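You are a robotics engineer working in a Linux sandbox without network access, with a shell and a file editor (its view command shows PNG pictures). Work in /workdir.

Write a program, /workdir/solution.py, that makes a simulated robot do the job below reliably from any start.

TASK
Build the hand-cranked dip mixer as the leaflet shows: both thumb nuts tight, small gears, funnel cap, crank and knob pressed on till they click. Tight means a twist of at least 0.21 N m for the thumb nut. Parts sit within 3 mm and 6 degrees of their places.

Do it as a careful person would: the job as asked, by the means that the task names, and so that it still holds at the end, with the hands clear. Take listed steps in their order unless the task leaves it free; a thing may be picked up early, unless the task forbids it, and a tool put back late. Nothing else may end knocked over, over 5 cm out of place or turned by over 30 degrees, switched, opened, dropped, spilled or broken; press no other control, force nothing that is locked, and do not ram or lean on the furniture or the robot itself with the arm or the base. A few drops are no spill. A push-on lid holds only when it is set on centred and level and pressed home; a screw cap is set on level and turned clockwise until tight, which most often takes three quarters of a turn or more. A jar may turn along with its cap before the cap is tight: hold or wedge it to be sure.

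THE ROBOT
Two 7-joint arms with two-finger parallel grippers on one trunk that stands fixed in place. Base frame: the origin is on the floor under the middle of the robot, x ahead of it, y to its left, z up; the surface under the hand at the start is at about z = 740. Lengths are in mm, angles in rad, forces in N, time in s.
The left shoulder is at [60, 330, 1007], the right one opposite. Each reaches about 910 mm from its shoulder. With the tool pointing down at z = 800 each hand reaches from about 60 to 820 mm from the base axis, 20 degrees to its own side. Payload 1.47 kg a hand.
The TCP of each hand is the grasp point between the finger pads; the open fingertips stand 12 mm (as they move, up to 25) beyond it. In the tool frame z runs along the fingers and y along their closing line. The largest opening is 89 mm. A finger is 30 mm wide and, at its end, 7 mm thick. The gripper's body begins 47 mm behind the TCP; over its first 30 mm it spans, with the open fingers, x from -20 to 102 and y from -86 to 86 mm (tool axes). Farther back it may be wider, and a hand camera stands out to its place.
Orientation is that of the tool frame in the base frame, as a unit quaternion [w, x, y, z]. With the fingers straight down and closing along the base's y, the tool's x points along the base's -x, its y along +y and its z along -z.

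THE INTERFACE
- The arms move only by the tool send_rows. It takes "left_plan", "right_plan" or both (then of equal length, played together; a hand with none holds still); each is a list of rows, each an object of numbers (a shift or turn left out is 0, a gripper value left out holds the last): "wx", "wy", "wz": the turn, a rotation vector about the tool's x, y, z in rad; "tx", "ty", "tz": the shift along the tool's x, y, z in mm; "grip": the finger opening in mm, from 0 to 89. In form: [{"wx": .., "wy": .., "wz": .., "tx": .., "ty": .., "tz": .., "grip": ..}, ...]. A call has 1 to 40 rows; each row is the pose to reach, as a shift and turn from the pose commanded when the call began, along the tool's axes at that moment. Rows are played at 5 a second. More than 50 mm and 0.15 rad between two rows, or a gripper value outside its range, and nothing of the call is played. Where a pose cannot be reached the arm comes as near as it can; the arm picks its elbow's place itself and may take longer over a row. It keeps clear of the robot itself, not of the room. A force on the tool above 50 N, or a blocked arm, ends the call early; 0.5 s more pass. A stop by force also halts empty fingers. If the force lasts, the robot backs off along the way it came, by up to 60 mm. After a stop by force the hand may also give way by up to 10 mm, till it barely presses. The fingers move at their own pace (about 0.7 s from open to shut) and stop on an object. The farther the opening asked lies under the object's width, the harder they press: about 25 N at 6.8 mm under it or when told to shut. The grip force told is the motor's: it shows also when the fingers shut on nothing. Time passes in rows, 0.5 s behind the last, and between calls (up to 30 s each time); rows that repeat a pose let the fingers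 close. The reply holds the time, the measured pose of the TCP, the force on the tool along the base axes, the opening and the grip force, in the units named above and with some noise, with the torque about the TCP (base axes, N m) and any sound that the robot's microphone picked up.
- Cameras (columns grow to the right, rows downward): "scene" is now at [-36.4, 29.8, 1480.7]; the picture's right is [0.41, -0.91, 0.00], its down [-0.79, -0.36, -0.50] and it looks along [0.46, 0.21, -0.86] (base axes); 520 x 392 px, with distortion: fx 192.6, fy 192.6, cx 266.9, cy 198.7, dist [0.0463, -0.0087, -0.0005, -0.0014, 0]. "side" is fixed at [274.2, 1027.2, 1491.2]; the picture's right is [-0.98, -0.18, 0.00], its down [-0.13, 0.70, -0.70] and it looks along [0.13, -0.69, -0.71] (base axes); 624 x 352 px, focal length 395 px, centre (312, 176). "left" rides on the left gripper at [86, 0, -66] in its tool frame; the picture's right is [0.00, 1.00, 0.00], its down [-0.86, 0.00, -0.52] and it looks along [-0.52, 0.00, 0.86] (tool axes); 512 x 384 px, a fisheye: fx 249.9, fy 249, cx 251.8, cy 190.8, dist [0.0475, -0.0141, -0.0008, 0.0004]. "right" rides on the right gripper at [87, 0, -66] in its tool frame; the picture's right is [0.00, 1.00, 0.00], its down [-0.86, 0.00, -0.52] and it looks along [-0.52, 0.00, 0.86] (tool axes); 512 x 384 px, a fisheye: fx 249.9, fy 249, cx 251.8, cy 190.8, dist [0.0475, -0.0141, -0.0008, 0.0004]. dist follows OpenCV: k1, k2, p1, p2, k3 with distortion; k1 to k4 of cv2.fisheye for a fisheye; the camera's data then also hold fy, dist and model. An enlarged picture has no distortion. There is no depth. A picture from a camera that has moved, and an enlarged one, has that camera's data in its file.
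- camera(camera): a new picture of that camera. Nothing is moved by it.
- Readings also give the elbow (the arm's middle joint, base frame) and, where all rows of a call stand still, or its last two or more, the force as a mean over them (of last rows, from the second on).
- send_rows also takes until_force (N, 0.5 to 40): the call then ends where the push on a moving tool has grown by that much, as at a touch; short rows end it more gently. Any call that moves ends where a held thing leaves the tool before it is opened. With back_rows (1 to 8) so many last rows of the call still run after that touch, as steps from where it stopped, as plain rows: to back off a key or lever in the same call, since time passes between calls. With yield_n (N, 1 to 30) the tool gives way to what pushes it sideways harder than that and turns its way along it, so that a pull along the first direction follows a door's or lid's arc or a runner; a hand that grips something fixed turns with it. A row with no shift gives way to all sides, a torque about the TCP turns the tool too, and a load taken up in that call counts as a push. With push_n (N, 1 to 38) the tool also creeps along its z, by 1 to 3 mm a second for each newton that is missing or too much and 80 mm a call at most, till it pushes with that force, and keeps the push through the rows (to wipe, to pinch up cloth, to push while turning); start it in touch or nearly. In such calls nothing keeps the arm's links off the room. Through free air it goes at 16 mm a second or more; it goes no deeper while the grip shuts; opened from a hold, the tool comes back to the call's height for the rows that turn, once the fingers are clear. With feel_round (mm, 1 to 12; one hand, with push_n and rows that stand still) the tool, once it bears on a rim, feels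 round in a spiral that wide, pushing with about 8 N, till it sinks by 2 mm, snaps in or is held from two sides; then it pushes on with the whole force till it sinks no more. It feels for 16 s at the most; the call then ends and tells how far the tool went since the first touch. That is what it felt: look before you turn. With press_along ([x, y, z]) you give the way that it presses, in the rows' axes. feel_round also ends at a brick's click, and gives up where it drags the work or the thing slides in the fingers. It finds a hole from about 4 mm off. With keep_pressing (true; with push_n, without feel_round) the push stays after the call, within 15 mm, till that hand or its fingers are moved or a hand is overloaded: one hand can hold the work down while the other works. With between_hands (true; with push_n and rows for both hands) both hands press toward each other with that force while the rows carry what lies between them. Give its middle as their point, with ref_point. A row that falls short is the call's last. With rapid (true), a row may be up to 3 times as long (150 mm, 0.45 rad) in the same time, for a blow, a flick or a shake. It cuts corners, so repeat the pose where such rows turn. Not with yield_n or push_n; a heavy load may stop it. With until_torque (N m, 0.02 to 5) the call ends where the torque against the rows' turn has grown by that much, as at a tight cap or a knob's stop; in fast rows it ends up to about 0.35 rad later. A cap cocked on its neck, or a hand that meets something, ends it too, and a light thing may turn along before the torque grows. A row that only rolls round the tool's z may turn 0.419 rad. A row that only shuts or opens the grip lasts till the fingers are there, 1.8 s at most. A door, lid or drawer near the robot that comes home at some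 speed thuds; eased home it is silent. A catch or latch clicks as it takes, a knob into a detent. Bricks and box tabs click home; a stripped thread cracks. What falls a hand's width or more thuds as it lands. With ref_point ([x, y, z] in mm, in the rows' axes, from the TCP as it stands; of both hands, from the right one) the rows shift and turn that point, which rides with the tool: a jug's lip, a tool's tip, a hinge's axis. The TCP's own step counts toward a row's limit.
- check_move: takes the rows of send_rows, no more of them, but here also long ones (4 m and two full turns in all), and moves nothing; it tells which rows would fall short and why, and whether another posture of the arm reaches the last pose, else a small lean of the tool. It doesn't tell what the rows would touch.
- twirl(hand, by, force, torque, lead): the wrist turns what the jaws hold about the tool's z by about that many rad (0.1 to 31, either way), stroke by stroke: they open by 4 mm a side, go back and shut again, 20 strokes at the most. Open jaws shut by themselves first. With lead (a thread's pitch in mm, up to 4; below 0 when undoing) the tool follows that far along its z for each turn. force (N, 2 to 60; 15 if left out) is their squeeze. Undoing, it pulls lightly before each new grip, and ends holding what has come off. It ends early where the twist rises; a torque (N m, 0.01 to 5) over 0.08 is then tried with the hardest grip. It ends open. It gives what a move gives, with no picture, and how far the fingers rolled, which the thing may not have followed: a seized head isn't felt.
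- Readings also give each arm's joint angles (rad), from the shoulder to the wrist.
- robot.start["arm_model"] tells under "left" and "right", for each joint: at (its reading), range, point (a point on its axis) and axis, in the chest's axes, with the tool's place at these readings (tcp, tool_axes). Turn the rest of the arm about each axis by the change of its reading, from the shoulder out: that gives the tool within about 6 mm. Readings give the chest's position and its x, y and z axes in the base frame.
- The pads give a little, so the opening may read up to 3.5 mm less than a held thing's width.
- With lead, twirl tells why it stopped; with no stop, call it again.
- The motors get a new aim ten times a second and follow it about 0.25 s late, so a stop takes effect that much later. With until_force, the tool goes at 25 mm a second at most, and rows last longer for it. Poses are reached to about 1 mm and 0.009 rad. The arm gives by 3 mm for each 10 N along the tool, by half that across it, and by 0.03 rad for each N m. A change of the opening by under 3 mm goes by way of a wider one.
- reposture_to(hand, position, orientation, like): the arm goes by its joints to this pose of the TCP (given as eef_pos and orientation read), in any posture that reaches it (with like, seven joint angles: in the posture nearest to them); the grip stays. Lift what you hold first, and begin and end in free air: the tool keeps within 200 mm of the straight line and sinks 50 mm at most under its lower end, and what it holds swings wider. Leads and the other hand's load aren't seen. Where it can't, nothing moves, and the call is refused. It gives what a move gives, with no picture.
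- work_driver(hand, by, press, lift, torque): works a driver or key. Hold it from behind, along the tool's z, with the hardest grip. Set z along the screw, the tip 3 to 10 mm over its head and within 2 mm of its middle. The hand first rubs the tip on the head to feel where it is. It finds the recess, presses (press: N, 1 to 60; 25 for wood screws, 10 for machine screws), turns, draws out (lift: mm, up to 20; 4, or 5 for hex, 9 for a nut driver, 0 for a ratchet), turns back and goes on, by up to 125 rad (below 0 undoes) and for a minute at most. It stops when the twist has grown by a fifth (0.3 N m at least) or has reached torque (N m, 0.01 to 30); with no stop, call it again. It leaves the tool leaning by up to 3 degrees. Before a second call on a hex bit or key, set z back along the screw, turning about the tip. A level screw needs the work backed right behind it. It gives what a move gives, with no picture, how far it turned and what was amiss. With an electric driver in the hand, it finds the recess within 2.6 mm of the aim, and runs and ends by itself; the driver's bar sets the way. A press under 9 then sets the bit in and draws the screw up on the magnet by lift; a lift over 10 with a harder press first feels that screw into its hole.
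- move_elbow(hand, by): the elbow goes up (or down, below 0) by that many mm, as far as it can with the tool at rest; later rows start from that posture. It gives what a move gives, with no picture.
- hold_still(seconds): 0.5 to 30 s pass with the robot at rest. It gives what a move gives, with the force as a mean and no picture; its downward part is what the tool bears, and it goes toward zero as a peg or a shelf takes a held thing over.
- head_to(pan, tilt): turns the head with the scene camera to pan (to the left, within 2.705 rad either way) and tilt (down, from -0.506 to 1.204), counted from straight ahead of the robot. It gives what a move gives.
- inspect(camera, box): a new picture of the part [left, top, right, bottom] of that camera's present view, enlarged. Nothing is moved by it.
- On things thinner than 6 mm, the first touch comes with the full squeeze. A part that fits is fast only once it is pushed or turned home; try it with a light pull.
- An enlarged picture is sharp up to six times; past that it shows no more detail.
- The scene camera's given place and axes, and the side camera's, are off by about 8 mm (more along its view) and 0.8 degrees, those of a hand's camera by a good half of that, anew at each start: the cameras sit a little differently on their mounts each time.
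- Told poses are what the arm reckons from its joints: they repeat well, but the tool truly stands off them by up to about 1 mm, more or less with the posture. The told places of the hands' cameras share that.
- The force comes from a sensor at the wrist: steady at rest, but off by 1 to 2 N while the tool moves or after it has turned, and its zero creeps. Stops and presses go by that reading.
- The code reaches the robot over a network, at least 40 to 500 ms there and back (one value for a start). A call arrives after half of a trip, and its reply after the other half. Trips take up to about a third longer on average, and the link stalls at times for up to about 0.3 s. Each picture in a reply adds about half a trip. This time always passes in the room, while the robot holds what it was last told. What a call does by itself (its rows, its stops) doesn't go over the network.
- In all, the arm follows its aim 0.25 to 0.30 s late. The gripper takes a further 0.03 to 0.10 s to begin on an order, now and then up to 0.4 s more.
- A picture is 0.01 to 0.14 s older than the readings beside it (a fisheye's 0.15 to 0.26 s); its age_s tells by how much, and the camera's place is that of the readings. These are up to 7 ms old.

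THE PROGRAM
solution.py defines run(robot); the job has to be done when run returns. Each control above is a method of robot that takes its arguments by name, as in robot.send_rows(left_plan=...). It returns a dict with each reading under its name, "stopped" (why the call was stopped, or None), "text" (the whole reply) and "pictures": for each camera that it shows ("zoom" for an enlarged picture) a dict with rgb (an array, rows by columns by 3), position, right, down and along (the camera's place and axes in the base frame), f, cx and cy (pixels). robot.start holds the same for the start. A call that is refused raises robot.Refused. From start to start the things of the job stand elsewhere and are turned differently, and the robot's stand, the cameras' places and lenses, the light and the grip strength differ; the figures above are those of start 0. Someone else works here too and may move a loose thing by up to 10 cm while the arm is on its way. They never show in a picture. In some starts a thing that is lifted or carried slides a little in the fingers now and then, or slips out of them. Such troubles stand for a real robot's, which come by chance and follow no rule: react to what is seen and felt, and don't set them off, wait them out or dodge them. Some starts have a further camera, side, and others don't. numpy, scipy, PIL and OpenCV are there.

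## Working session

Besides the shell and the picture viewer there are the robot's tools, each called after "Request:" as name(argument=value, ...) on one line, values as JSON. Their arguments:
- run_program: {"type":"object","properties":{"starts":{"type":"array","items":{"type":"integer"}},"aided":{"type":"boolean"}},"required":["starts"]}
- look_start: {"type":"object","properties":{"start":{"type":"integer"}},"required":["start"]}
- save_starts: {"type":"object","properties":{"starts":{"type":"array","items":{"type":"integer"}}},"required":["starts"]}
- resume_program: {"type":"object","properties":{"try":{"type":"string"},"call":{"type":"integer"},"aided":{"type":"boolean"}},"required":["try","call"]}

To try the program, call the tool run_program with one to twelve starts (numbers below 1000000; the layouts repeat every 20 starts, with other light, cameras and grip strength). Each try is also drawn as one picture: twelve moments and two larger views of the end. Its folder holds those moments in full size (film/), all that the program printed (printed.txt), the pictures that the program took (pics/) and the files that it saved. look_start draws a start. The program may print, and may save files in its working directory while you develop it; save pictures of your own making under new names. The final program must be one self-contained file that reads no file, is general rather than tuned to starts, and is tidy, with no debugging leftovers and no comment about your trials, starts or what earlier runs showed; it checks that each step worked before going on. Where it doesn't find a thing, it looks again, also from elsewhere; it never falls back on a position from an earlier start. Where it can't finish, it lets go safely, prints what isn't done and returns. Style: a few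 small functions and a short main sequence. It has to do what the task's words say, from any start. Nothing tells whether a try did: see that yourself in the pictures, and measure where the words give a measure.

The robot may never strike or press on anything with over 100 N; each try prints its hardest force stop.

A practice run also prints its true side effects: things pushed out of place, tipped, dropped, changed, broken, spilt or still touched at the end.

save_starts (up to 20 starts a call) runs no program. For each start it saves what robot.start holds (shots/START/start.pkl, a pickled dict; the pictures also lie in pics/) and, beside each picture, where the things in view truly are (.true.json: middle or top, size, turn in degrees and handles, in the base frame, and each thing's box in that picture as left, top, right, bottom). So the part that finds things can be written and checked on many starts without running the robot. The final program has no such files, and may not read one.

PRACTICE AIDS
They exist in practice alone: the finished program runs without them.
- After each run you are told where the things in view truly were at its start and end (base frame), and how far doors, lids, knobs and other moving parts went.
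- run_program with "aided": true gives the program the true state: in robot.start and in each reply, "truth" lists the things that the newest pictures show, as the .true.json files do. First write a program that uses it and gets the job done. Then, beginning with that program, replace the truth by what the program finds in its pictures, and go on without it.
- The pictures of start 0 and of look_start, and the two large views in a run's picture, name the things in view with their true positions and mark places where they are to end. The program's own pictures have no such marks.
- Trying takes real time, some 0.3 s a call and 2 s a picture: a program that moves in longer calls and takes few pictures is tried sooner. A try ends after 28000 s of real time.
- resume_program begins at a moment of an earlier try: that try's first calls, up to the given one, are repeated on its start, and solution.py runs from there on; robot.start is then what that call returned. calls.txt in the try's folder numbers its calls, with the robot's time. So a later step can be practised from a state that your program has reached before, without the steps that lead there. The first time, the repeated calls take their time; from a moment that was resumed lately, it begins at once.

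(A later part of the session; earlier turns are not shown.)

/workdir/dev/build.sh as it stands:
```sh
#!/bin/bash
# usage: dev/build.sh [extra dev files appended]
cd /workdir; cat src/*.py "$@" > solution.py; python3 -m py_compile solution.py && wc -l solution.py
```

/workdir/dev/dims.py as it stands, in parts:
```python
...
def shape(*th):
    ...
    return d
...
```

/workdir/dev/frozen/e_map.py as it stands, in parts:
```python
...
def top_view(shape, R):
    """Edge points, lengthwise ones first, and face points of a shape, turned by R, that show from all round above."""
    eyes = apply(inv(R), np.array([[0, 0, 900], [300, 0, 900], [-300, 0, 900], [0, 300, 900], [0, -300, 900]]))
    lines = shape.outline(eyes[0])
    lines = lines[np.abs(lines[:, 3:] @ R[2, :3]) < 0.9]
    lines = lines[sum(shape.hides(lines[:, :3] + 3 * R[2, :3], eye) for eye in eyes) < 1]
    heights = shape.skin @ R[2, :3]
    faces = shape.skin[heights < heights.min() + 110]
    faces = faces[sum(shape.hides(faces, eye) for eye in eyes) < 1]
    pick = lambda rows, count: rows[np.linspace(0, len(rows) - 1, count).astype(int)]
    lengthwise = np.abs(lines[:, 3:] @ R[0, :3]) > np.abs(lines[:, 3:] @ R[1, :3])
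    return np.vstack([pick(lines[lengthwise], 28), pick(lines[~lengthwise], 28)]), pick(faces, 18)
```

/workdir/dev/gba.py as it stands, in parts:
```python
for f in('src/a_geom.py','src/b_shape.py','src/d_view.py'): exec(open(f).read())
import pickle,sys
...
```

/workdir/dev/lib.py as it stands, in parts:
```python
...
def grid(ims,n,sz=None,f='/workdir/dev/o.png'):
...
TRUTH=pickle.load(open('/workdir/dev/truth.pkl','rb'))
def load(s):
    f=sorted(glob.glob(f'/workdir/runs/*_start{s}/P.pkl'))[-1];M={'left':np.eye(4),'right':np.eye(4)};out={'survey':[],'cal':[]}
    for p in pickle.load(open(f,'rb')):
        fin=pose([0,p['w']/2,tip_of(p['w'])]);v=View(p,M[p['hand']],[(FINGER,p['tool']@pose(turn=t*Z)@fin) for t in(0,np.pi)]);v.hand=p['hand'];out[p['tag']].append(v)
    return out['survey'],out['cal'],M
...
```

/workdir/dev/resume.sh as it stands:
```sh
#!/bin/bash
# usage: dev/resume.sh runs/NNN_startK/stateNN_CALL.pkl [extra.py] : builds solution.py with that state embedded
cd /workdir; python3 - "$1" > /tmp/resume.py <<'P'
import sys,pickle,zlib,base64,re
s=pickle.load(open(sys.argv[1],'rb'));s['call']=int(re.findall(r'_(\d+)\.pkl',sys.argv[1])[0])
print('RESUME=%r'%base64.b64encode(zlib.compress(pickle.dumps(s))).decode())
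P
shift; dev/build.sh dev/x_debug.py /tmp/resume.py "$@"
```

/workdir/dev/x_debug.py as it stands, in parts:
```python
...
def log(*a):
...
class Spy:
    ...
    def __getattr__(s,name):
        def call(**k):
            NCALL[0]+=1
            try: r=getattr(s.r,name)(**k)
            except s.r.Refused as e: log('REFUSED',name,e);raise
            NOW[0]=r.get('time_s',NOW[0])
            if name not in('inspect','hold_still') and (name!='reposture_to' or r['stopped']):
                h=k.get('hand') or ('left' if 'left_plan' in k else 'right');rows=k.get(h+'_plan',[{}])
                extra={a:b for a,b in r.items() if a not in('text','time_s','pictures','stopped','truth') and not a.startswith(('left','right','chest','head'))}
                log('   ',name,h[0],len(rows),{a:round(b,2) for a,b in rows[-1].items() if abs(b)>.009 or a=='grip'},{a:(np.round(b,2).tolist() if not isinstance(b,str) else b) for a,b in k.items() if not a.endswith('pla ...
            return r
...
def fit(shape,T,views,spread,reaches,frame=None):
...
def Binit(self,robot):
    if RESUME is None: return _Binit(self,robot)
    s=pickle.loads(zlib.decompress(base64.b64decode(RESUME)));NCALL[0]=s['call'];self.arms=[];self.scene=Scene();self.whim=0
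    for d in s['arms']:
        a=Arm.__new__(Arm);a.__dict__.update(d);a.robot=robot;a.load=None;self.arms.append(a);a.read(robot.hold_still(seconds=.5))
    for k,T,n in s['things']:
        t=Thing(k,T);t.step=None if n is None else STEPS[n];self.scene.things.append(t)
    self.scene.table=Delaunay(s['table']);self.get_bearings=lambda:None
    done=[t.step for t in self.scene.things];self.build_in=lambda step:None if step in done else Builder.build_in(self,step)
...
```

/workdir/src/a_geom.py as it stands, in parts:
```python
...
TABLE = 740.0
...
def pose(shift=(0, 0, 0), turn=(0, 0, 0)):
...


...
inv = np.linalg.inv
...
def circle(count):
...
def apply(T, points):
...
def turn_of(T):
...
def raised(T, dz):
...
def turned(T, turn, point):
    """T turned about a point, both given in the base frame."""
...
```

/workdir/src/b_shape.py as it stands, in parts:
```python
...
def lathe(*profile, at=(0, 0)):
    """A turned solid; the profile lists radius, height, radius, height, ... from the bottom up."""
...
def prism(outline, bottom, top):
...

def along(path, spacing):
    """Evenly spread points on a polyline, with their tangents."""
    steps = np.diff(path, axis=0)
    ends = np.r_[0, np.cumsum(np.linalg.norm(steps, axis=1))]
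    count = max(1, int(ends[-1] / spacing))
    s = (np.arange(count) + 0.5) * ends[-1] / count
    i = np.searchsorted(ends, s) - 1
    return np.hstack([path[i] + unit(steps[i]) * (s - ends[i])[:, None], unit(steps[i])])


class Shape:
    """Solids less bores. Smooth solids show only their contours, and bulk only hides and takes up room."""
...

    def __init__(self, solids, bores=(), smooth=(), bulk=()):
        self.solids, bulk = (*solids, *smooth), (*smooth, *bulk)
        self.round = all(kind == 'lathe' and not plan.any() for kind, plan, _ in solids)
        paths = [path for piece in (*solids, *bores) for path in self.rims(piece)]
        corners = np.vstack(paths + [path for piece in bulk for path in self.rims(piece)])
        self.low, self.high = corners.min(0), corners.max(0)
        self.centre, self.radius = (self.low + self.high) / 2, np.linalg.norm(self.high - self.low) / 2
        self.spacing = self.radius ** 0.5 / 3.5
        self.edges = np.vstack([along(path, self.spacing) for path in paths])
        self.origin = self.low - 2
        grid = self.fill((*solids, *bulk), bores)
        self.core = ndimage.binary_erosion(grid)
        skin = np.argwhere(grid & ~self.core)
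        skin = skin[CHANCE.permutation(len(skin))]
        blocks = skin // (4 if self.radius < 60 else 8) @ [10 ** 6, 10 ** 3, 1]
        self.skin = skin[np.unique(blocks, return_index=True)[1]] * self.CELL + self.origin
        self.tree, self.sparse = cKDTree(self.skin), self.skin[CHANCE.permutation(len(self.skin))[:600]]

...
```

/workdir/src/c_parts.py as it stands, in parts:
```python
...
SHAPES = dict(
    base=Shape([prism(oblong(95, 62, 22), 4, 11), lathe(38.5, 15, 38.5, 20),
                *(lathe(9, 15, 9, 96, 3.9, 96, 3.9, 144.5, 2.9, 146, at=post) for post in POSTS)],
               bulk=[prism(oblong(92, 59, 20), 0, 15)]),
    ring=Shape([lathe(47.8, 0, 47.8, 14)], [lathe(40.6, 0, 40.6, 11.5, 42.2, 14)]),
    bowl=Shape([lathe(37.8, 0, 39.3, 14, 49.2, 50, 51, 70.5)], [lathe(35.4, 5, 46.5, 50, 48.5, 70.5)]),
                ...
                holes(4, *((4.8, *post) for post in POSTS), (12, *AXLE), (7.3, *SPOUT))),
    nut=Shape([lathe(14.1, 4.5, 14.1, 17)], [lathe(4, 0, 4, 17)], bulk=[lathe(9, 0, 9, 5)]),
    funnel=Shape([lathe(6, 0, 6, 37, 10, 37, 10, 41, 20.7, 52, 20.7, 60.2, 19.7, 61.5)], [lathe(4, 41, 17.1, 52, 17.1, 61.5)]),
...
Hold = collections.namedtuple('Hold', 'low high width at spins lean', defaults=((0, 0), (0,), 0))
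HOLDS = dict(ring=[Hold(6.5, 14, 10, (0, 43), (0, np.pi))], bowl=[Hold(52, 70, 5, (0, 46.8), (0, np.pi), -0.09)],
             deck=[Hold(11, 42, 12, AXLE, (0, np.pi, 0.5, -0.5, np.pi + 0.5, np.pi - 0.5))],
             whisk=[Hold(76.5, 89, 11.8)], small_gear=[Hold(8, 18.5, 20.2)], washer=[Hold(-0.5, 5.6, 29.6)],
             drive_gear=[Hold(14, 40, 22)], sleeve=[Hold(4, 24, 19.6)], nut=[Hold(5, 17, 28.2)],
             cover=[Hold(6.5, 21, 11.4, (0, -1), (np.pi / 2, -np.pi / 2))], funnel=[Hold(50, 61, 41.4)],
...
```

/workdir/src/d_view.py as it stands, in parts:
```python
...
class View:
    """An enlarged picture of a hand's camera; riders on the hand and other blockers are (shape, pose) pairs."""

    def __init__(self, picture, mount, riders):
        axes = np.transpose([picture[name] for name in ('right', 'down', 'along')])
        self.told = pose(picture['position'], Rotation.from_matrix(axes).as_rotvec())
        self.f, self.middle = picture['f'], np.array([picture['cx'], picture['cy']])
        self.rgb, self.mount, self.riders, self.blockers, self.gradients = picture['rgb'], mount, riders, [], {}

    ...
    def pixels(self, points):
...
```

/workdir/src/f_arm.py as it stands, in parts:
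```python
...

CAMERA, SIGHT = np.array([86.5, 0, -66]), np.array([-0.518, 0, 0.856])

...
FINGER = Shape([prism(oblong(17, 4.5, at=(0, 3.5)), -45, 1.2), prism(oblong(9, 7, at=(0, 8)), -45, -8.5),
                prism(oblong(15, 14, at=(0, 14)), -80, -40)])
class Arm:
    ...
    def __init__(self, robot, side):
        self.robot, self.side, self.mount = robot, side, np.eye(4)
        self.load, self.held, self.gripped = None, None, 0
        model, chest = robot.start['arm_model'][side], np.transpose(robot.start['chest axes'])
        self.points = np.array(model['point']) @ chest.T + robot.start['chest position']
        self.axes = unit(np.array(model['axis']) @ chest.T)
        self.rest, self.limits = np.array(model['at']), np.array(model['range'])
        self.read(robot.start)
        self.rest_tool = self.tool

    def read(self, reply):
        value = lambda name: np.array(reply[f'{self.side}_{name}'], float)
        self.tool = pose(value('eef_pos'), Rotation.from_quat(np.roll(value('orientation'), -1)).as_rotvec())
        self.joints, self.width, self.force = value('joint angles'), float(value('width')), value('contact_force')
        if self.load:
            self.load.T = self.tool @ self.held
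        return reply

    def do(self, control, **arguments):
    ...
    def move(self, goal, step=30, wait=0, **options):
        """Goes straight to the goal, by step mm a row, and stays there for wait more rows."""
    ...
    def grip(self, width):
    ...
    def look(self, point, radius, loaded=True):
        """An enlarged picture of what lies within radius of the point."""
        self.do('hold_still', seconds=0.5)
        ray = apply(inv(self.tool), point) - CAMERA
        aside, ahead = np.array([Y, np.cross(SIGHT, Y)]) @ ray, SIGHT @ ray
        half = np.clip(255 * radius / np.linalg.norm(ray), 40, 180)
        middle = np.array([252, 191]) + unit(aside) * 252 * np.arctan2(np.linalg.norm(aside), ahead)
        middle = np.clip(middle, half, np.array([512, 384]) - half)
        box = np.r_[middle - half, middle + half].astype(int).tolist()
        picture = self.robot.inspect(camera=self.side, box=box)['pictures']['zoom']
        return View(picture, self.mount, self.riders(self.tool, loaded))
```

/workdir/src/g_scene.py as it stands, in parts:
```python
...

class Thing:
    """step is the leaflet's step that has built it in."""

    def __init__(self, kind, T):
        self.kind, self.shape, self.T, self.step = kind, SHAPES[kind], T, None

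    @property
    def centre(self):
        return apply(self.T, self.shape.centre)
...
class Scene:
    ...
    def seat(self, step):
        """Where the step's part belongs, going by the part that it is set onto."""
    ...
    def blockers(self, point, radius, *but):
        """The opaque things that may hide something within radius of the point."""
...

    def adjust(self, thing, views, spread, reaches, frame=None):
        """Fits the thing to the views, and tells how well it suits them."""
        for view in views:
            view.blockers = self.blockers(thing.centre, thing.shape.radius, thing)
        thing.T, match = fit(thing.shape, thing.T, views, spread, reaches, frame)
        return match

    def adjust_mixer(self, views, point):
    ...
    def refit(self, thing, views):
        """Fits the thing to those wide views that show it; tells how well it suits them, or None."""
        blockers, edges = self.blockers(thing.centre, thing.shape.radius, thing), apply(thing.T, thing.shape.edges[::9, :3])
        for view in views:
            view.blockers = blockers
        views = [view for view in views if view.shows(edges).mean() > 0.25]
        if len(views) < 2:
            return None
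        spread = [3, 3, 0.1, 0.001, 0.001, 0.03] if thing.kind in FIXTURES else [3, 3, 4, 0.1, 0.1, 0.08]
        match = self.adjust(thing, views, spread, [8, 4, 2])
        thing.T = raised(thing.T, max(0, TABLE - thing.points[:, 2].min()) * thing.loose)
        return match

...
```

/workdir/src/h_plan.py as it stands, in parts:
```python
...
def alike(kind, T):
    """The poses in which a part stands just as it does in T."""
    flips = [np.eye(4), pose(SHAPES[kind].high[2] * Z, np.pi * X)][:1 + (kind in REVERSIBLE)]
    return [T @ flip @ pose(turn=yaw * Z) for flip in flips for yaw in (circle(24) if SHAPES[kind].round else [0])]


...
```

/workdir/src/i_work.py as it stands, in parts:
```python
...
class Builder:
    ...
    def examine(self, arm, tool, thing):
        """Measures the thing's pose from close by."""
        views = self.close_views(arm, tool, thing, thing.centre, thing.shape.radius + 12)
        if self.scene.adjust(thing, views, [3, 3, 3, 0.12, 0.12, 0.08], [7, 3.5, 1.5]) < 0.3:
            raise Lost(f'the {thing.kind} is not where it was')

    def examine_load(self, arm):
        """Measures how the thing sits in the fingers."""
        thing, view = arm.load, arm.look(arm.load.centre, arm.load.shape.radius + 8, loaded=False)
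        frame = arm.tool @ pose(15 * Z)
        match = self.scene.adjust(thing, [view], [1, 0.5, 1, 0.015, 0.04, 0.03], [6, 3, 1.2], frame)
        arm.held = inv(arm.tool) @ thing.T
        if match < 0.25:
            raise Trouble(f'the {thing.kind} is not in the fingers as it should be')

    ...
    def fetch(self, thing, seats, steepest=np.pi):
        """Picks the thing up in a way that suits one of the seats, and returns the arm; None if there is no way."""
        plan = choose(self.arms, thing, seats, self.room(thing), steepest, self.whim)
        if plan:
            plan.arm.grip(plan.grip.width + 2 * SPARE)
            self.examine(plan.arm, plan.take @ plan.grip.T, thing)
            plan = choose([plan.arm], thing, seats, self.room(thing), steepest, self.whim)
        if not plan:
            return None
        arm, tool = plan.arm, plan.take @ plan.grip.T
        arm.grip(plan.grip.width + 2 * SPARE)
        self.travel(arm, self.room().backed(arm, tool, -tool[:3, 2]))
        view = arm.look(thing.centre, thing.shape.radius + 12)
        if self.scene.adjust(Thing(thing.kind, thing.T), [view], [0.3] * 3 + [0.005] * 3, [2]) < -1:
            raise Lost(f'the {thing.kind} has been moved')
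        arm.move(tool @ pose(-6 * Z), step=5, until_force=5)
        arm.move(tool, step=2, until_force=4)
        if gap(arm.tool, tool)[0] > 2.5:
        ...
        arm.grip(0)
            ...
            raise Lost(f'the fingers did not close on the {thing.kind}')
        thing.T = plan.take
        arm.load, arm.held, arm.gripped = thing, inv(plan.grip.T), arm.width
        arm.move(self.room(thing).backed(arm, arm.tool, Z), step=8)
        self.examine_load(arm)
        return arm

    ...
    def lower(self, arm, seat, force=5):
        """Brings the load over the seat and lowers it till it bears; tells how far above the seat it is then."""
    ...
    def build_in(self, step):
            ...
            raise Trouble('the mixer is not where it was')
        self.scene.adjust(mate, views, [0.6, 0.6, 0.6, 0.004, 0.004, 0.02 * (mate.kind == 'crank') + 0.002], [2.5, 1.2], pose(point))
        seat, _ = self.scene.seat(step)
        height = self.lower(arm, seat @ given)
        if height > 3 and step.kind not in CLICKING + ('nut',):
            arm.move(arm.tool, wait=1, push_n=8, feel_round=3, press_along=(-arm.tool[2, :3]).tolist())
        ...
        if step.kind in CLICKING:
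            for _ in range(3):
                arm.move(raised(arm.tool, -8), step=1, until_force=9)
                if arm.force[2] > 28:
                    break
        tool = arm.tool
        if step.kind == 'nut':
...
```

View /workdir/dev/o.png

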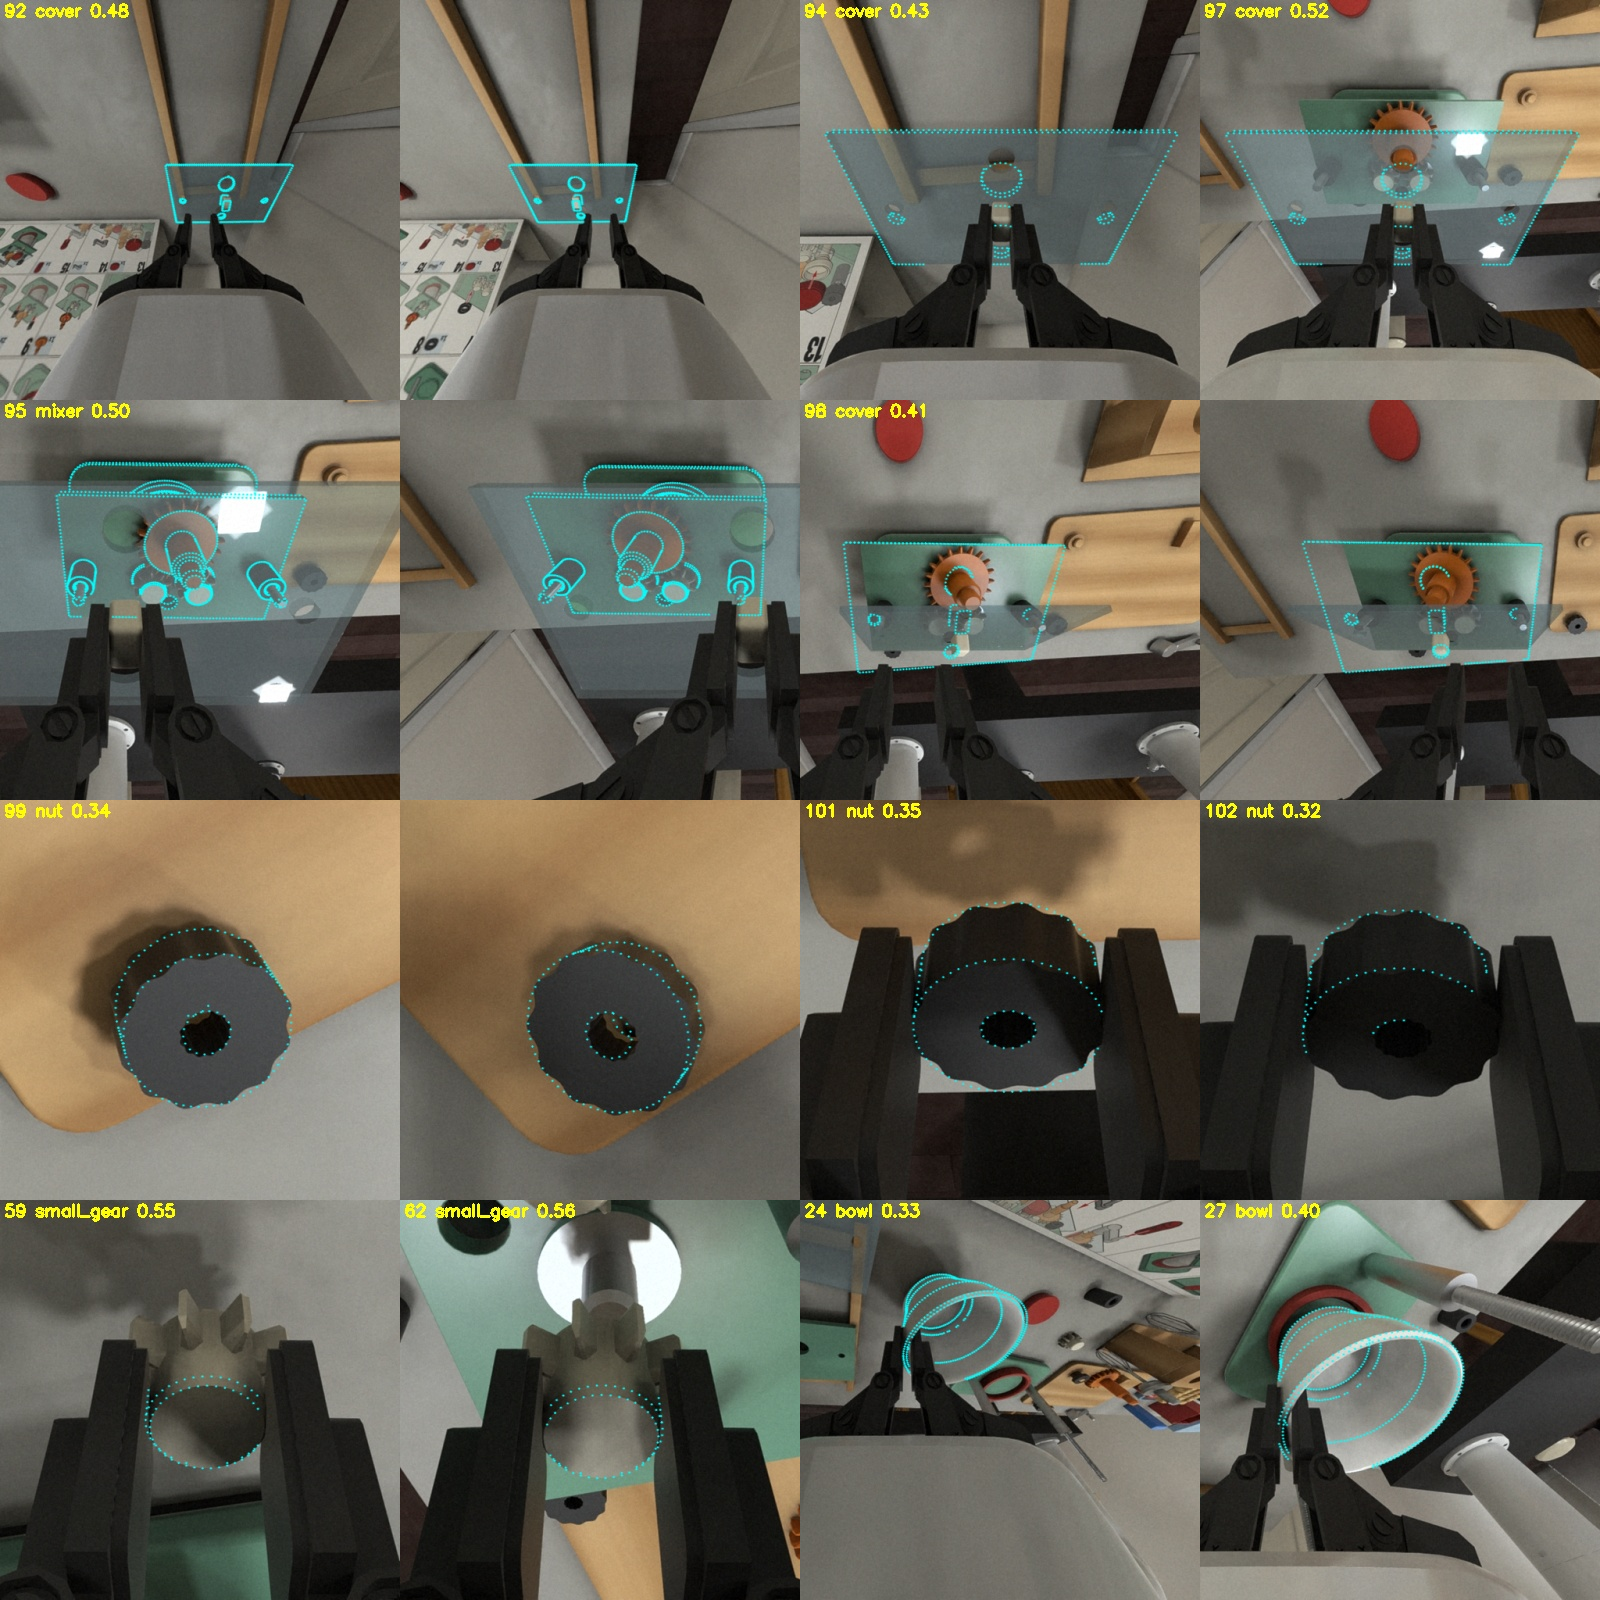

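```bash
cd /workdir && export OMP_NUM_THREADS=1 OPENBLAS_NUM_THREADS=1; tail -12 dev/t_scene.log | cut -c1-160; sed -i 's/P,M\[p/P,M[p/' dev/lib.py; python3 - <<'E'
exec(open('/workdir/dev/lib.py').read())
for s in (36,37,38,39,30,31):
  P=pickle.load(open(sorted(glob.glob(f'/workdir/runs/*_start{s}/P.pkl'))[-1],'rb'))
  b=[t for t in TRUTH[s%20] if t['name']=='mixer base'][0]
  for h in('left','right'):
    Q=[p for p in P if p['hand']==h];Ls=[]
    for p in Q:
        T=np.eye(4);T[:3,:3]=np.c_[p['right'],p['down'],p['along']];T[:3,3]=p['position'];p['T']=T;Ls.append(inv(p['tool'])@T)
    Ls=np.array(Ls);m=Ls[-6:,:3,3].mean(0)
    rot=np.degrees([turn_of(inv(Ls[0])@L) for L in Ls]).std(0)
    D=np.array([p['T'][:3,3]-apply(p['tool'],m) for p in Q])
    out=[]
    for opt in 'BA':
        M=np.eye(4);V=[]
        for p in Q[-6:]:
            v=View(p,M,[])
            if opt=='A': v.told[:3,3]=apply(p['tool'],m)
            V.append(v)
        T=pose([*b['centre'][:2],TABLE],np.radians(b['yaw'])*Z)
        T2,mm=fit(SHAPES['base'],T,V,[6,6,.3,.001,.001,.04,3,3,5,.006,.006,.006],[16,10,5,2],frame=T);out.append(f'{opt} {T2[:2,3]-T[:2,3]} {mm:.3f} {M[:3,3]}')
    print(s,h[0],m,'rot',rot,'Dcal',D[-6:].mean(0),'Dsurv',D[:-6].mean(0),D[:-6].std(0),*out)
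E
```

```text
  File "/workdir/dev/frozen/g_scene.py", line 95, in search
    guesses = chart.candidates(SHAPES[kind], colour, *attitudes(kind, thorough), heights)
  File "/workdir/dev/frozen/e_map.py", line 96, in candidates
    lines, faces = top_view(shape, R)
                   ~~~~~~~~^^^^^^^^^^
  File "/workdir/dev/frozen/e_map.py", line 124, in top_view
    return np.vstack([pick(lines[lengthwise], 28), pick(lines[~lengthwise], 28)]), pick(faces, 18)
                      ~~~~^^^^^^^^^^^^^^^^^^^^^^^
  File "/workdir/dev/frozen/e_map.py", line 122, in <lambda>
    pick = lambda rows, count: rows[np.linspace(0, len(rows) - 1, count).astype(int)]
                               ~~~~^^^^^^^^^^^^^^^^^^^^^^^^^^^^^^^^^^^^^^^^^^^^^^^^^^
IndexError: index 0 is out of bounds for axis 0 with size 0
36 l [ 86.56  -0.04 -66.9 ] rot [0.05 0.05 0.04] Dcal [0.04 1.16 0.  ] Dsurv [0.08 1.04 0.1 ] [0.2  0.19 0.14] B [-0.72  1.44] 0.677 [ 1.29 -1.72 -1.54] A [-0.78  0.27] 0.678 [ 1.39 -2.   -1.54]
36 r [ 86.35  -0.12 -67.07] rot [0.05 0.05 0.03] Dcal [ 0.06 -0.13  0.  ] Dsurv [-0.24 -0.35 -0.02] [0.24 0.14 0.14] B [ 0.04 -0.2 ] 0.647 [-4.69 -4.46  4.48] A [-0.01 -0.09] 0.654 [-4.59 -3.99  4.51]
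37 l [ 86.39  -0.01 -66.98] rot [0.06 0.05 0.04] Dcal [-0.92 -0.4   0.  ] Dsurv [-0.69 -0.45 -0.11] [0.26 0.19 0.15] B [-0.28  0.39] 0.639 [-4.69 -5.17 -6.65] A [0.64 0.81] 0.646 [-4.62 -5.1  -6.63]
37 r [ 86.52  -0.03 -66.9 ] rot [0.05 0.03 0.06] Dcal [0.49 0.03 0.07] Dsurv [ 0.35  0.03 -0.02] [0.18 0.13 0.13] B [-0.6   1.27] 0.619 [-2.12 -2.52 -6.9 ] A [-1.09  1.23] 0.617 [-2.53 -2.83 -6.83]
38 l [ 86.44  -0.04 -66.78] rot [0.04 0.05 0.05] Dcal [ 0.94  0.21 -0.  ] Dsurv [0.92 0.2  0.13] [0.21 0.18 0.13] B [0.2 0.7] 0.640 [-6.97 -1.16  0.4 ] A [-0.74  0.49] 0.643 [-7.22 -1.19  0.42]
38 r [ 86.33   0.2  -66.83] rot [0.06 0.05 0.05] Dcal [-0.08  0.19  0.02] Dsurv [-0.3   0.31  0.14] [0.12 0.17 0.18] B [-1.38  1.1 ] 0.586 [0.64 2.94 0.54] A [-1.26  0.93] 0.604 [0.7  3.21 0.42]
39 l [ 86.34  -0.04 -66.91] rot [0.07 0.05 0.05] Dcal [ 0.93 -0.3  -0.  ] Dsurv [ 1.1  -0.06  0.04] [0.2  0.18 0.15] B [ 0.79 -0.25] 0.665 [ 3.79 -4.1   3.79] A [-0.14  0.01] 0.652 [ 4.1  -4.02  3.76]
39 r [ 86.48   0.06 -67.04] rot [0.07 0.07 0.05] Dcal [-0.2   0.16  0.  ] Dsurv [-0.23  0.3  -0.01] [0.21 0.14 0.12] B [-0.04  0.27] 0.632 [-2.6  -4.74 13.83] A [0.16 0.09] 0.632 [-2.3  -4.58 13.94]
30 l [ 86.39  -0.06 -66.93] rot [0.04 0.05 0.05] Dcal [-0.02 -0.83 -0.  ] Dsurv [ 0.19 -1.19  0.06] [0.22 0.16 0.15] B [-0.55 -1.3 ] 0.685 [-2.16 -3.34  1.18] A [-0.51 -0.47] 0.705 [-2.12 -3.41  1.13]
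30 r [ 86.39  -0.04 -67.  ] rot [0.04 0.04 0.05] Dcal [0.05 0.16 0.  ] Dsurv [ 0.1   0.49 -0.03] [0.2  0.18 0.17] B [-0.23  0.27] 0.644 [ 0.44  0.85 -3.74] A [-0.3  0.1] 0.646 [ 0.05  0.75 -3.59]
31 l [ 86.41  -0.02 -66.87] rot [0.06 0.04 0.05] Dcal [ 0.52 -0.79  0.  ] Dsurv [ 0.7  -0.63  0.06] [0.15 0.13 0.14] B [ 0.58 -0.36] 0.666 [-0.22 -2.99  1.75] A [0.06 0.44] 0.665 [-0.13 -2.88  1.78]
31 r [ 86.48   0.06 -66.95] rot [0.06 0.04 0.04] Dcal [-0.16  0.23  0.  ] Dsurv [0.   0.41 0.12] [0.15 0.18 0.15] B [-0.08  1.  ] 0.673 [1.29 2.03 3.53] A [0.1  0.77] 0.674 [1.24 2.14 3.59]
```

```bash
cd /workdir && export OMP_NUM_THREADS=1 OPENBLAS_NUM_THREADS=1; cat >> dev/lib.py <<'E'
def unpack(vs):
    out=[]
    for told,mount,f,mid,jpg,bl in vs:
        v=View.__new__(View);v.told,v.mount,v.f,v.middle,v.rgb,v.gradients=told,mount,f,mid,cv2.imdecode(jpg,1),{}
        v.riders=[(FINGER if k=='finger' else SHAPES[k],P) for k,P in bl];v.blockers=[];out.append(v)
    return out
def loadfit(run,n):
    k,T,T2,spread,reaches,frame,vs,grp=pickle.load(open(glob.glob(f'/workdir/runs/{run}*/fit{n:03d}.pkl')[0],'rb'))
    return k,T,T2,spread,reaches,frame,unpack(vs),grp
E
python3 - <<'E'
exec(open('/workdir/dev/lib.py').read())
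k,T,T2,sp,re,fr,V,_=loadfit('013_start42',99)
c=apply(T2,np.array([0,0,17.]));ims=[]
for v in V:
    g=np.arange(-20,20,.05);x,y=np.meshgrid(g,g);P=np.dstack([x,y,0*x])+c
    im=cv2.remap(v.rgb,v.pixels(P),None,cv2.INTER_CUBIC);im=(255*(im/255.)**.6).astype(np.uint8)
    for r in(4,13,14,15): cv2.circle(im,(400,400),int(r*20),(255,0,0),1)
    ims.append(im)
grid(ims,2)
k,T,T2,sp,re,fr,V,_=loadfit('013_start42',27);G=inv(T2)@fr@pose(-15*Z);print(G, apply(G,np.array([0,0,24.7])))
E
```

```text
[[ 1.    0.01 -0.    0.23]
 [ 0.01 -0.98 -0.19 48.87]
 [-0.    0.19 -0.98 75.25]
 [ 0.    0.    0.    1.  ]] [ 0.21 44.13 51.01]
```

View /workdir/dev/o.png

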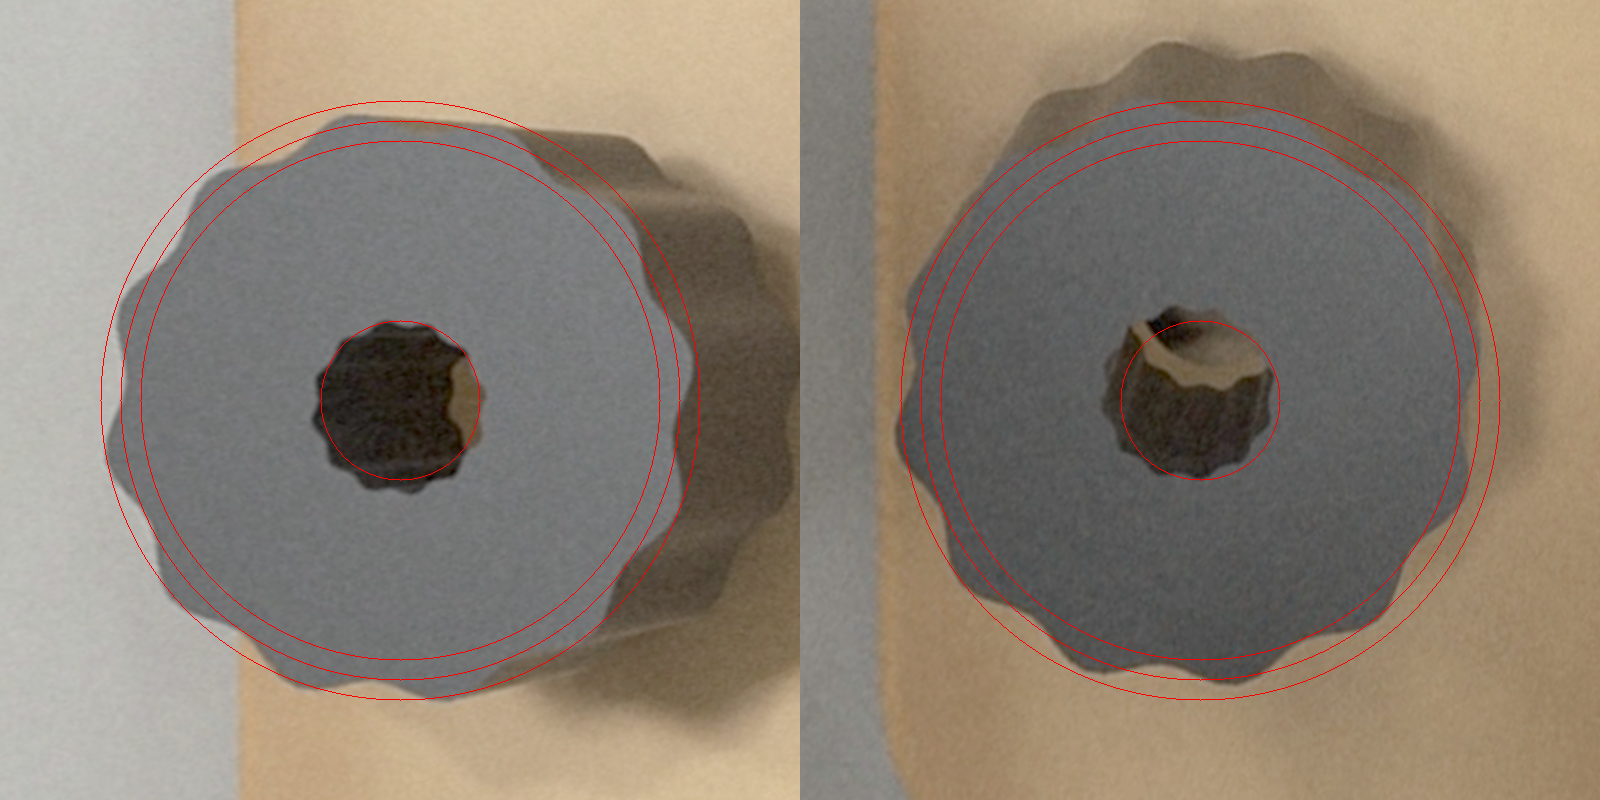

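```bash
cd /workdir && export OMP_NUM_THREADS=1 OPENBLAS_NUM_THREADS=1; cat > dev/ed.py <<'E'
def sub(p,a,b):
    p='/workdir/'+p;s=open(p).read();assert s.count(a)>=1,(p,a);open(p,'w').write(s.replace(a,b,1))
E
python3 - <<'E'
exec(open('/workdir/dev/ed.py').read())
sub('src/e_map.py','''    lengthwise = np.abs(lines[:, 3:] @ R[0, :3]) > np.abs(lines[:, 3:] @ R[1, :3])
    return np.vstack([pick(lines[lengthwise], 28), pick(lines[~lengthwise], 28)]), pick(faces, 18)''','''    lengthwise = np.abs(lines[:, 3:] @ R[0, :3]) - np.abs(lines[:, 3:] @ R[1, :3])
    middle = np.clip(0, *np.percentile(lengthwise, [10, 90]))
    return np.vstack([pick(lines[lengthwise >= middle], 28), pick(lines[lengthwise <= middle], 28)]), pick(faces, 18)''')
sub('src/d_view.py','''    def __init__(self, picture, mount, riders):''','''    def __init__(self, picture, eye, mount, riders):''')
sub('src/d_view.py',"pose(picture['position'], Rot","pose(eye, Rot")
sub('src/f_arm.py',"return View(picture, self.mount,","return View(picture, apply(self.tool, CAMERA), self.mount,")
sub('src/f_arm.py',"np.array([86.5, 0, -66])","np.array([86.4, 0, -66.9])")
sub('src/f_arm.py',"half = np.clip(255 * radius / np.linalg.norm(ray), 40, 180)","half = np.clip(270 * np.arctan2(radius, np.linalg.norm(ray)), 40, 165)")
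sub('src/f_arm.py',"self.load, self.held, self.gripped = None, None, 0","self.load, self.held, self.gripped, self.heard = None, None, 0, ''")
sub('src/f_arm.py',"        if self.load:\n            self.load.T","        self.heard += str(reply.get('heard', ''))\n        if self.load:\n            self.load.T")
sub('src/b_shape.py','''def along(path''','''def lobed(radius, depth, count):
    turn = circle(8 * count)
    return np.c_[np.cos(turn), np.sin(turn)] * (radius + depth * np.cos(count * turn))[:, None]


def along(path''')
sub('src/b_shape.py','''smooth=(), bulk=()):''','''smooth=(), bulk=(), lobes=0):''')
sub('src/b_shape.py','''        self.round = all(kind == 'lathe' and not plan.any() for kind, plan, _ in solids)
''','''        self.round = lobes > 0 or all(kind == 'lathe' and not plan.any() for kind, plan, _ in solids)
        self.turns = circle(lobes or 24) if self.round else [0]
''')
sub('src/c_parts.py',"nut=Shape([lathe(14.1, 4.5, 14.1, 17)], [lathe(4, 0, 4, 17)], bulk=[lathe(9, 0, 9, 5)])","nut=Shape([prism(lobed(14.25, 0.55, 12), 4.5, 17)], [lathe(4.15, 0, 4.15, 17)], bulk=[lathe(9, 0, 9, 5)], lobes=12)")
sub('src/c_parts.py',"nut=[Hold(5, 17, 28.2)]","nut=[Hold(5, 17, 29, (0, 0), (np.pi / 12,))]")
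sub('src/c_parts.py',"bowl=[Hold(52, 70, 5, (0, 46.8), (0, np.pi), -0.09)]","bowl=[Hold(52, 70, 6.4, (0, 44.5), (0, np.pi), -0.19)]")
sub('src/h_plan.py',"for yaw in (circle(24) if SHAPES[kind].round else [0])]","for yaw in SHAPES[kind].turns]")
sub('src/g_scene.py','''class Thing:''','''def rivals(kind, T):
    """The poses that look like T from afar."""
    turns = dict(cover=(0, np.pi), deck=(0, np.pi), nut=(0, 0.175, -0.175)).get(kind, [0])
    return [T @ turned(np.eye(4), turn * Z, SHAPES[kind].centre) for turn in turns]


class Thing:''')
sub('src/g_scene.py','''    def adjust(self, thing, views, spread, reaches, frame=None):
        """Fits the thing to the views, and tells how well it suits them."""
        for view in views:
            view.blockers = self.blockers(thing.centre, thing.shape.radius, thing)
        thing.T, match = fit(thing.shape, thing.T, views, spread, reaches, frame)
        return match
''','''    def adjust(self, thing, views, tries, reaches, frame=None):
        """Gives the thing the best of the fits (first pose, spread, bonus), and tells how well that suits the views."""
        for view in views:
            view.blockers = self.blockers(thing.centre, thing.shape.radius, thing)
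        fits = [(*fit(thing.shape, T, views, spread, reaches, frame), bonus) for T, spread, bonus in tries]
        thing.T, match, _ = max(fits, key=lambda entry: entry[1] + entry[2])
        return match

    def measure(self, thing, views):
        """Fits a thing that rests somewhere to close views; if it seems about upright, it most likely is."""
        match = self.adjust(thing, views, [(T, [3, 3, 3, 0.12, 0.12, 0.08], 0) for T in rivals(thing.kind, thing.T)], [7, 3.5, 1.5])
        axis = thing.T[:3, 2]
        if abs(axis[2]) > 0.99:
            upright = turned(thing.T, np.cross(axis, Z * np.sign(axis[2])), thing.centre)
            match = self.adjust(thing, views, [(upright, [1, 1, 1, 0.001, 0.001, 0.03], 0.03), (thing.T, [0.3] * 3 + [0.01] * 3, 0)], [2.5, 1.5])
        return match
''')
sub('src/g_scene.py',"match = self.adjust(thing, views, spread, [8, 4, 2])","match = self.adjust(thing, views, [(thing.T, spread, 0)], [8, 4, 2])")
sub('src/i_work.py',"self.scene.adjust(thing, views, [3, 3, 3, 0.12, 0.12, 0.08], [7, 3.5, 1.5]) < 0.3","self.scene.measure(thing, views) < 0.3")
sub('src/i_work.py',"match = self.scene.adjust(thing, [view], [1, 0.5, 1, 0.015, 0.04, 0.03], [6, 3, 1.2], frame)","""tries = [(thing.T, [0.6, 0.6, 0.3, 0.002, 0.002, 0.03], 0.04), (thing.T, [1.5, 0.6, 1.5, 0.02, 0.06, 0.03], 0)]
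        match = self.scene.adjust(thing, [view], tries, [6, 3, 1.2], frame)""")
sub('src/i_work.py',"self.scene.adjust(Thing(thing.kind, thing.T), [view], [0.3] * 3 + [0.005] * 3, [2]) < -1","self.scene.adjust(thing, [view], [(thing.T, [0.2] * 3 + [0.002] * 3, 0)], [2]) < 0.25")
sub('src/i_work.py',"self.scene.adjust(mate, views, [0.6, 0.6, 0.6, 0.004, 0.004, 0.02 * (mate.kind == 'crank') + 0.002], [2.5, 1.2], pose(point))","self.scene.adjust(mate, views, [(mate.T, [0.6, 0.6, 0.3, 0.001, 0.001, 0.02 * (mate.kind == 'crank') + 0.002], 0)], [2.5, 1.2], pose(point))")
sub('src/i_work.py',"""        thing.T = plan.take
        arm.load, arm.held, arm.gripped = thing, inv(plan.grip.T), arm.width
""","""        off = (inv(tool) @ arm.tool)[:3, 3] * [1, 0, 1]
        arm.load, arm.held, arm.gripped = thing, pose(-off) @ inv(plan.grip.T), arm.width
""")
sub('src/i_work.py',"        height = self.lower(arm, seat @ given)\n","        arm.heard = ''\n        height = self.lower(arm, seat @ given)\n        log('HEIGHT', height)\n")
sub('src/i_work.py',"""            for _ in range(3):
                arm.move(raised(arm.tool, -8), step=1, until_force=9)
                if arm.force[2] > 28:
                    break
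""","""            for force in (8, 12, 18, 26, 34):
                if 'snap' not in arm.heard:
                    arm.move(raised(arm.tool, -20), step=1.5, until_force=force)
                    log('HEIGHT', thing.T[2, 3] - seat[2, 3], arm.heard)
""")
sub('src/i_work.py',"""            for _ in range(3):
                arm.do('twirl', hand=arm.side, by=20, force=20, torque=0.3, lead=1.25)
                break
""","""            for _ in range(14):
                reply = arm.do('twirl', hand=arm.side, by=6.3, force=20, torque=0.28, lead=1.25)
                log('NUT', self.scene.adjust(thing, [arm.look(thing.centre, 25)], [(thing.T @ pose(turn=t * Z), [0.3, 0.3, 3, 0.002, 0.002, 0.08], 0) for t in (0, .17, -.17)], [4, 2, 1]), thing.T[2, 3] - seat[2, 3])
                if 'twist' in reply['text'] or 'torque' in str(reply['stopped']):
                    break
""")
sub('dev/lib.py',"v=View(p,M[p['hand']],[","v=View(p,apply(p['tool'],CAMERA),M[p['hand']],[")
sub('dev/x_debug.py',"if not l.startswith(('left','right','chest','head','time_s'))] or ''","if not l.startswith(('left','right','chest','head','time_s','stopped','heard','the left tool','the right tool'))] or ''")
sub('dev/x_debug.py',"not a.startswith(('left','right','chest','head'))}","not a.startswith(('left','right','chest','head ','head,','stopped'))}")
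sub('dev/x_debug.py',"r['stopped'] or '',extra or ''","extra or '',r['stopped'] or ''")
E
ls runs/013_start42/state*; dev/resume.sh runs/013_start42/state11_619.pkl; sed -n 617,621p runs/013_start42/calls.txt | cut -c1-150
```

```text
runs/013_start42/state00_137.pkl
runs/013_start42/state01_185.pkl
runs/013_start42/state02_228.pkl
runs/013_start42/state03_273.pkl
runs/013_start42/state04_312.pkl
runs/013_start42/state05_357.pkl
runs/013_start42/state06_400.pkl
runs/013_start42/state07_445.pkl
runs/013_start42/state08_489.pkl
runs/013_start42/state09_531.pkl
runs/013_start42/state10_574.pkl
runs/013_start42/state11_619.pkl
runs/013_start42/state12_663.pkl
1294 solution.py
617 800.4 s reposture_to
618 801.5 s hold_still
619 801.5 s inspect
620 803.2 s send_rows
621 805.1 s reposture_to
```

Request:
resume_program(try="013_start42", call=619)

```text
start 42: the program ran to its end; ended at 803 s after 1 calls; force stops 0; side effects: none; picture: runs/014_start42/film.png
truly, at the start (base frame, mm): mixer base middle [493.0, 225.0, 813.0], turned 86.0 degrees; bowl ring middle [437.0, 425.0, 747.0], turned -87.0 degrees; dip bowl middle [638.0, 421.0, 775.0], turned -85.0 degrees; gear deck middle [520.0, 604.0, 776.0], turned 93.0 degrees; mixer whisk middle [689.0, 45.0, 785.0], turned -171.0 degrees; mixer whisk middle [602.0, 66.0, 792.0], turned -92.0 degrees; thrust washer middle [535.0, 53.0, 761.0], turned -90.0 degrees; drive gear middle [534.0, -29.0, 778.0], turned -59.0 degrees; spacer sleeve middle [369.0, 153.0, 752.0], turned 137.0 degrees; spacer sleeve middle [696.0, 197.0, 752.0], turned -160.0 degrees; gear cover middle [691.0, 597.0, 765.0], turned -93.0 degrees; feed funnel middle [635.0, -130.0, 811.0], turned -90.0 degrees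; small gear middle [371.0, -39.0, 749.0], turned 140.0 degrees; small gear middle [613.0, 153.0, 749.0], turned -81.0 degrees; thumb nut middle [382.0, 307.0, 748.0], turned 26.0 degrees; thumb nut middle [415.0, 47.0, 758.0], turned 125.0 degrees
truly, at the end (base frame, mm): mixer base middle [493.0, 225.0, 813.0], turned 86.0 degrees; bowl ring middle [494.0, 225.0, 763.0], turned 172.0 degrees; dip bowl middle [494.0, 225.0, 796.0], turned -165.0 degrees; gear deck middle [498.0, 223.0, 858.0], turned -94.0 degrees; mixer whisk middle [484.0, 207.0, 817.0], turned -85.0 degrees; mixer whisk middle [486.0, 242.0, 817.0], turned -49.0 degrees; thrust washer middle [525.0, 221.0, 845.0], turned -123.0 degrees; drive gear middle [525.0, 221.0, 876.0], turned -19.0 degrees; spacer sleeve middle [488.0, 152.0, 855.0], turned 29.0 degrees; spacer sleeve middle [498.0, 296.0, 855.0], turned -103.0 degrees; gear cover middle [691.0, 597.0, 765.0], turned -93.0 degrees; feed funnel middle [635.0, -130.0, 811.0], turned -90.0 degrees; small gear middle [486.0, 243.0, 856.0], turned 122.0 degrees; small gear middle [484.0, 207.0, 856.0], turned 6.0 degrees; thumb nut middle [382.0, 307.0, 748.0], turned 26.0 degrees; thumb nut middle [415.0, 47.0, 758.0], turned 125.0 degrees
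                                                                                     ~~~~~~^^^^^^^^^^^^^^^^^^^^^^^^^^^^^^
  File "solution.py", line 547, in read
    self.heard += str(reply.get('heard', ''))
    ^^^^^^^^^^
AttributeError: 'Arm' object has no attribute 'heard'. Did you mean: 'held'?

calls 620 t 802.7
```

```bash
cd /workdir && python3 - <<'E'
exec(open('/workdir/dev/ed.py').read())
sub('dev/x_debug.py',"a.robot=robot;a.load=None;","a.robot=robot;a.load=None;a.heard='';")
E
dev/resume.sh runs/013_start42/state11_619.pkl
```

```text
1294 solution.py
```

Request:
resume_program(try="013_start42", call=619)

```text
start 42: the program ran to its end; ended at 1577 s after 336 calls; force stops 0; side effects: none; picture: runs/015_start42/film.png
truly, at the start (base frame, mm): mixer base middle [493.0, 225.0, 813.0], turned 86.0 degrees; bowl ring middle [437.0, 425.0, 747.0], turned -87.0 degrees; dip bowl middle [638.0, 421.0, 775.0], turned -85.0 degrees; gear deck middle [520.0, 604.0, 776.0], turned 93.0 degrees; mixer whisk middle [689.0, 45.0, 785.0], turned -171.0 degrees; mixer whisk middle [602.0, 66.0, 792.0], turned -92.0 degrees; thrust washer middle [535.0, 53.0, 761.0], turned -90.0 degrees; drive gear middle [534.0, -29.0, 778.0], turned -59.0 degrees; spacer sleeve middle [369.0, 153.0, 752.0], turned 137.0 degrees; spacer sleeve middle [696.0, 197.0, 752.0], turned -160.0 degrees; gear cover middle [691.0, 597.0, 765.0], turned -93.0 degrees; feed funnel middle [635.0, -130.0, 811.0], turned -90.0 degrees; small gear middle [371.0, -39.0, 749.0], turned 140.0 degrees; small gear middle [613.0, 153.0, 749.0], turned -81.0 degrees; thumb nut middle [382.0, 307.0, 748.0], turned 26.0 degrees; thumb nut middle [415.0, 47.0, 758.0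], turned 125.0 degrees
truly, at the end (base frame, mm): mixer base middle [493.0, 225.0, 813.0], turned 86.0 degrees; bowl ring middle [494.0, 225.0, 763.0], turned 172.0 degrees; dip bowl middle [494.0, 225.0, 796.0], turned -165.0 degrees; gear deck middle [498.0, 223.0, 858.0], turned -94.0 degrees; mixer whisk middle [483.0, 207.0, 817.0], turned -86.0 degrees; mixer whisk middle [486.0, 242.0, 817.0], turned -49.0 degrees; drive gear middle [524.0, 221.0, 876.0], turned -18.0 degrees; spacer sleeve middle [488.0, 153.0, 855.0], turned 29.0 degrees; spacer sleeve middle [498.0, 297.0, 855.0], turned -103.0 degrees; gear cover middle [498.0, 223.0, 878.0], turned -94.0 degrees; feed funnel middle [458.0, 227.0, 865.0], turned -64.0 degrees; small gear middle [486.0, 243.0, 856.0], turned 122.0 degrees; small gear middle [484.0, 207.0, 856.0], turned 6.0 degrees; thumb nut middle [488.0, 153.0, 880.0], turned -47.0 degrees; thumb nut middle [499.0, 297.0, 880.0], turned 111.0 degrees; mixer crank middle [523.0, 195.0, 908.0], turned -94.0 degrees
calls 955 t 1577.2
```

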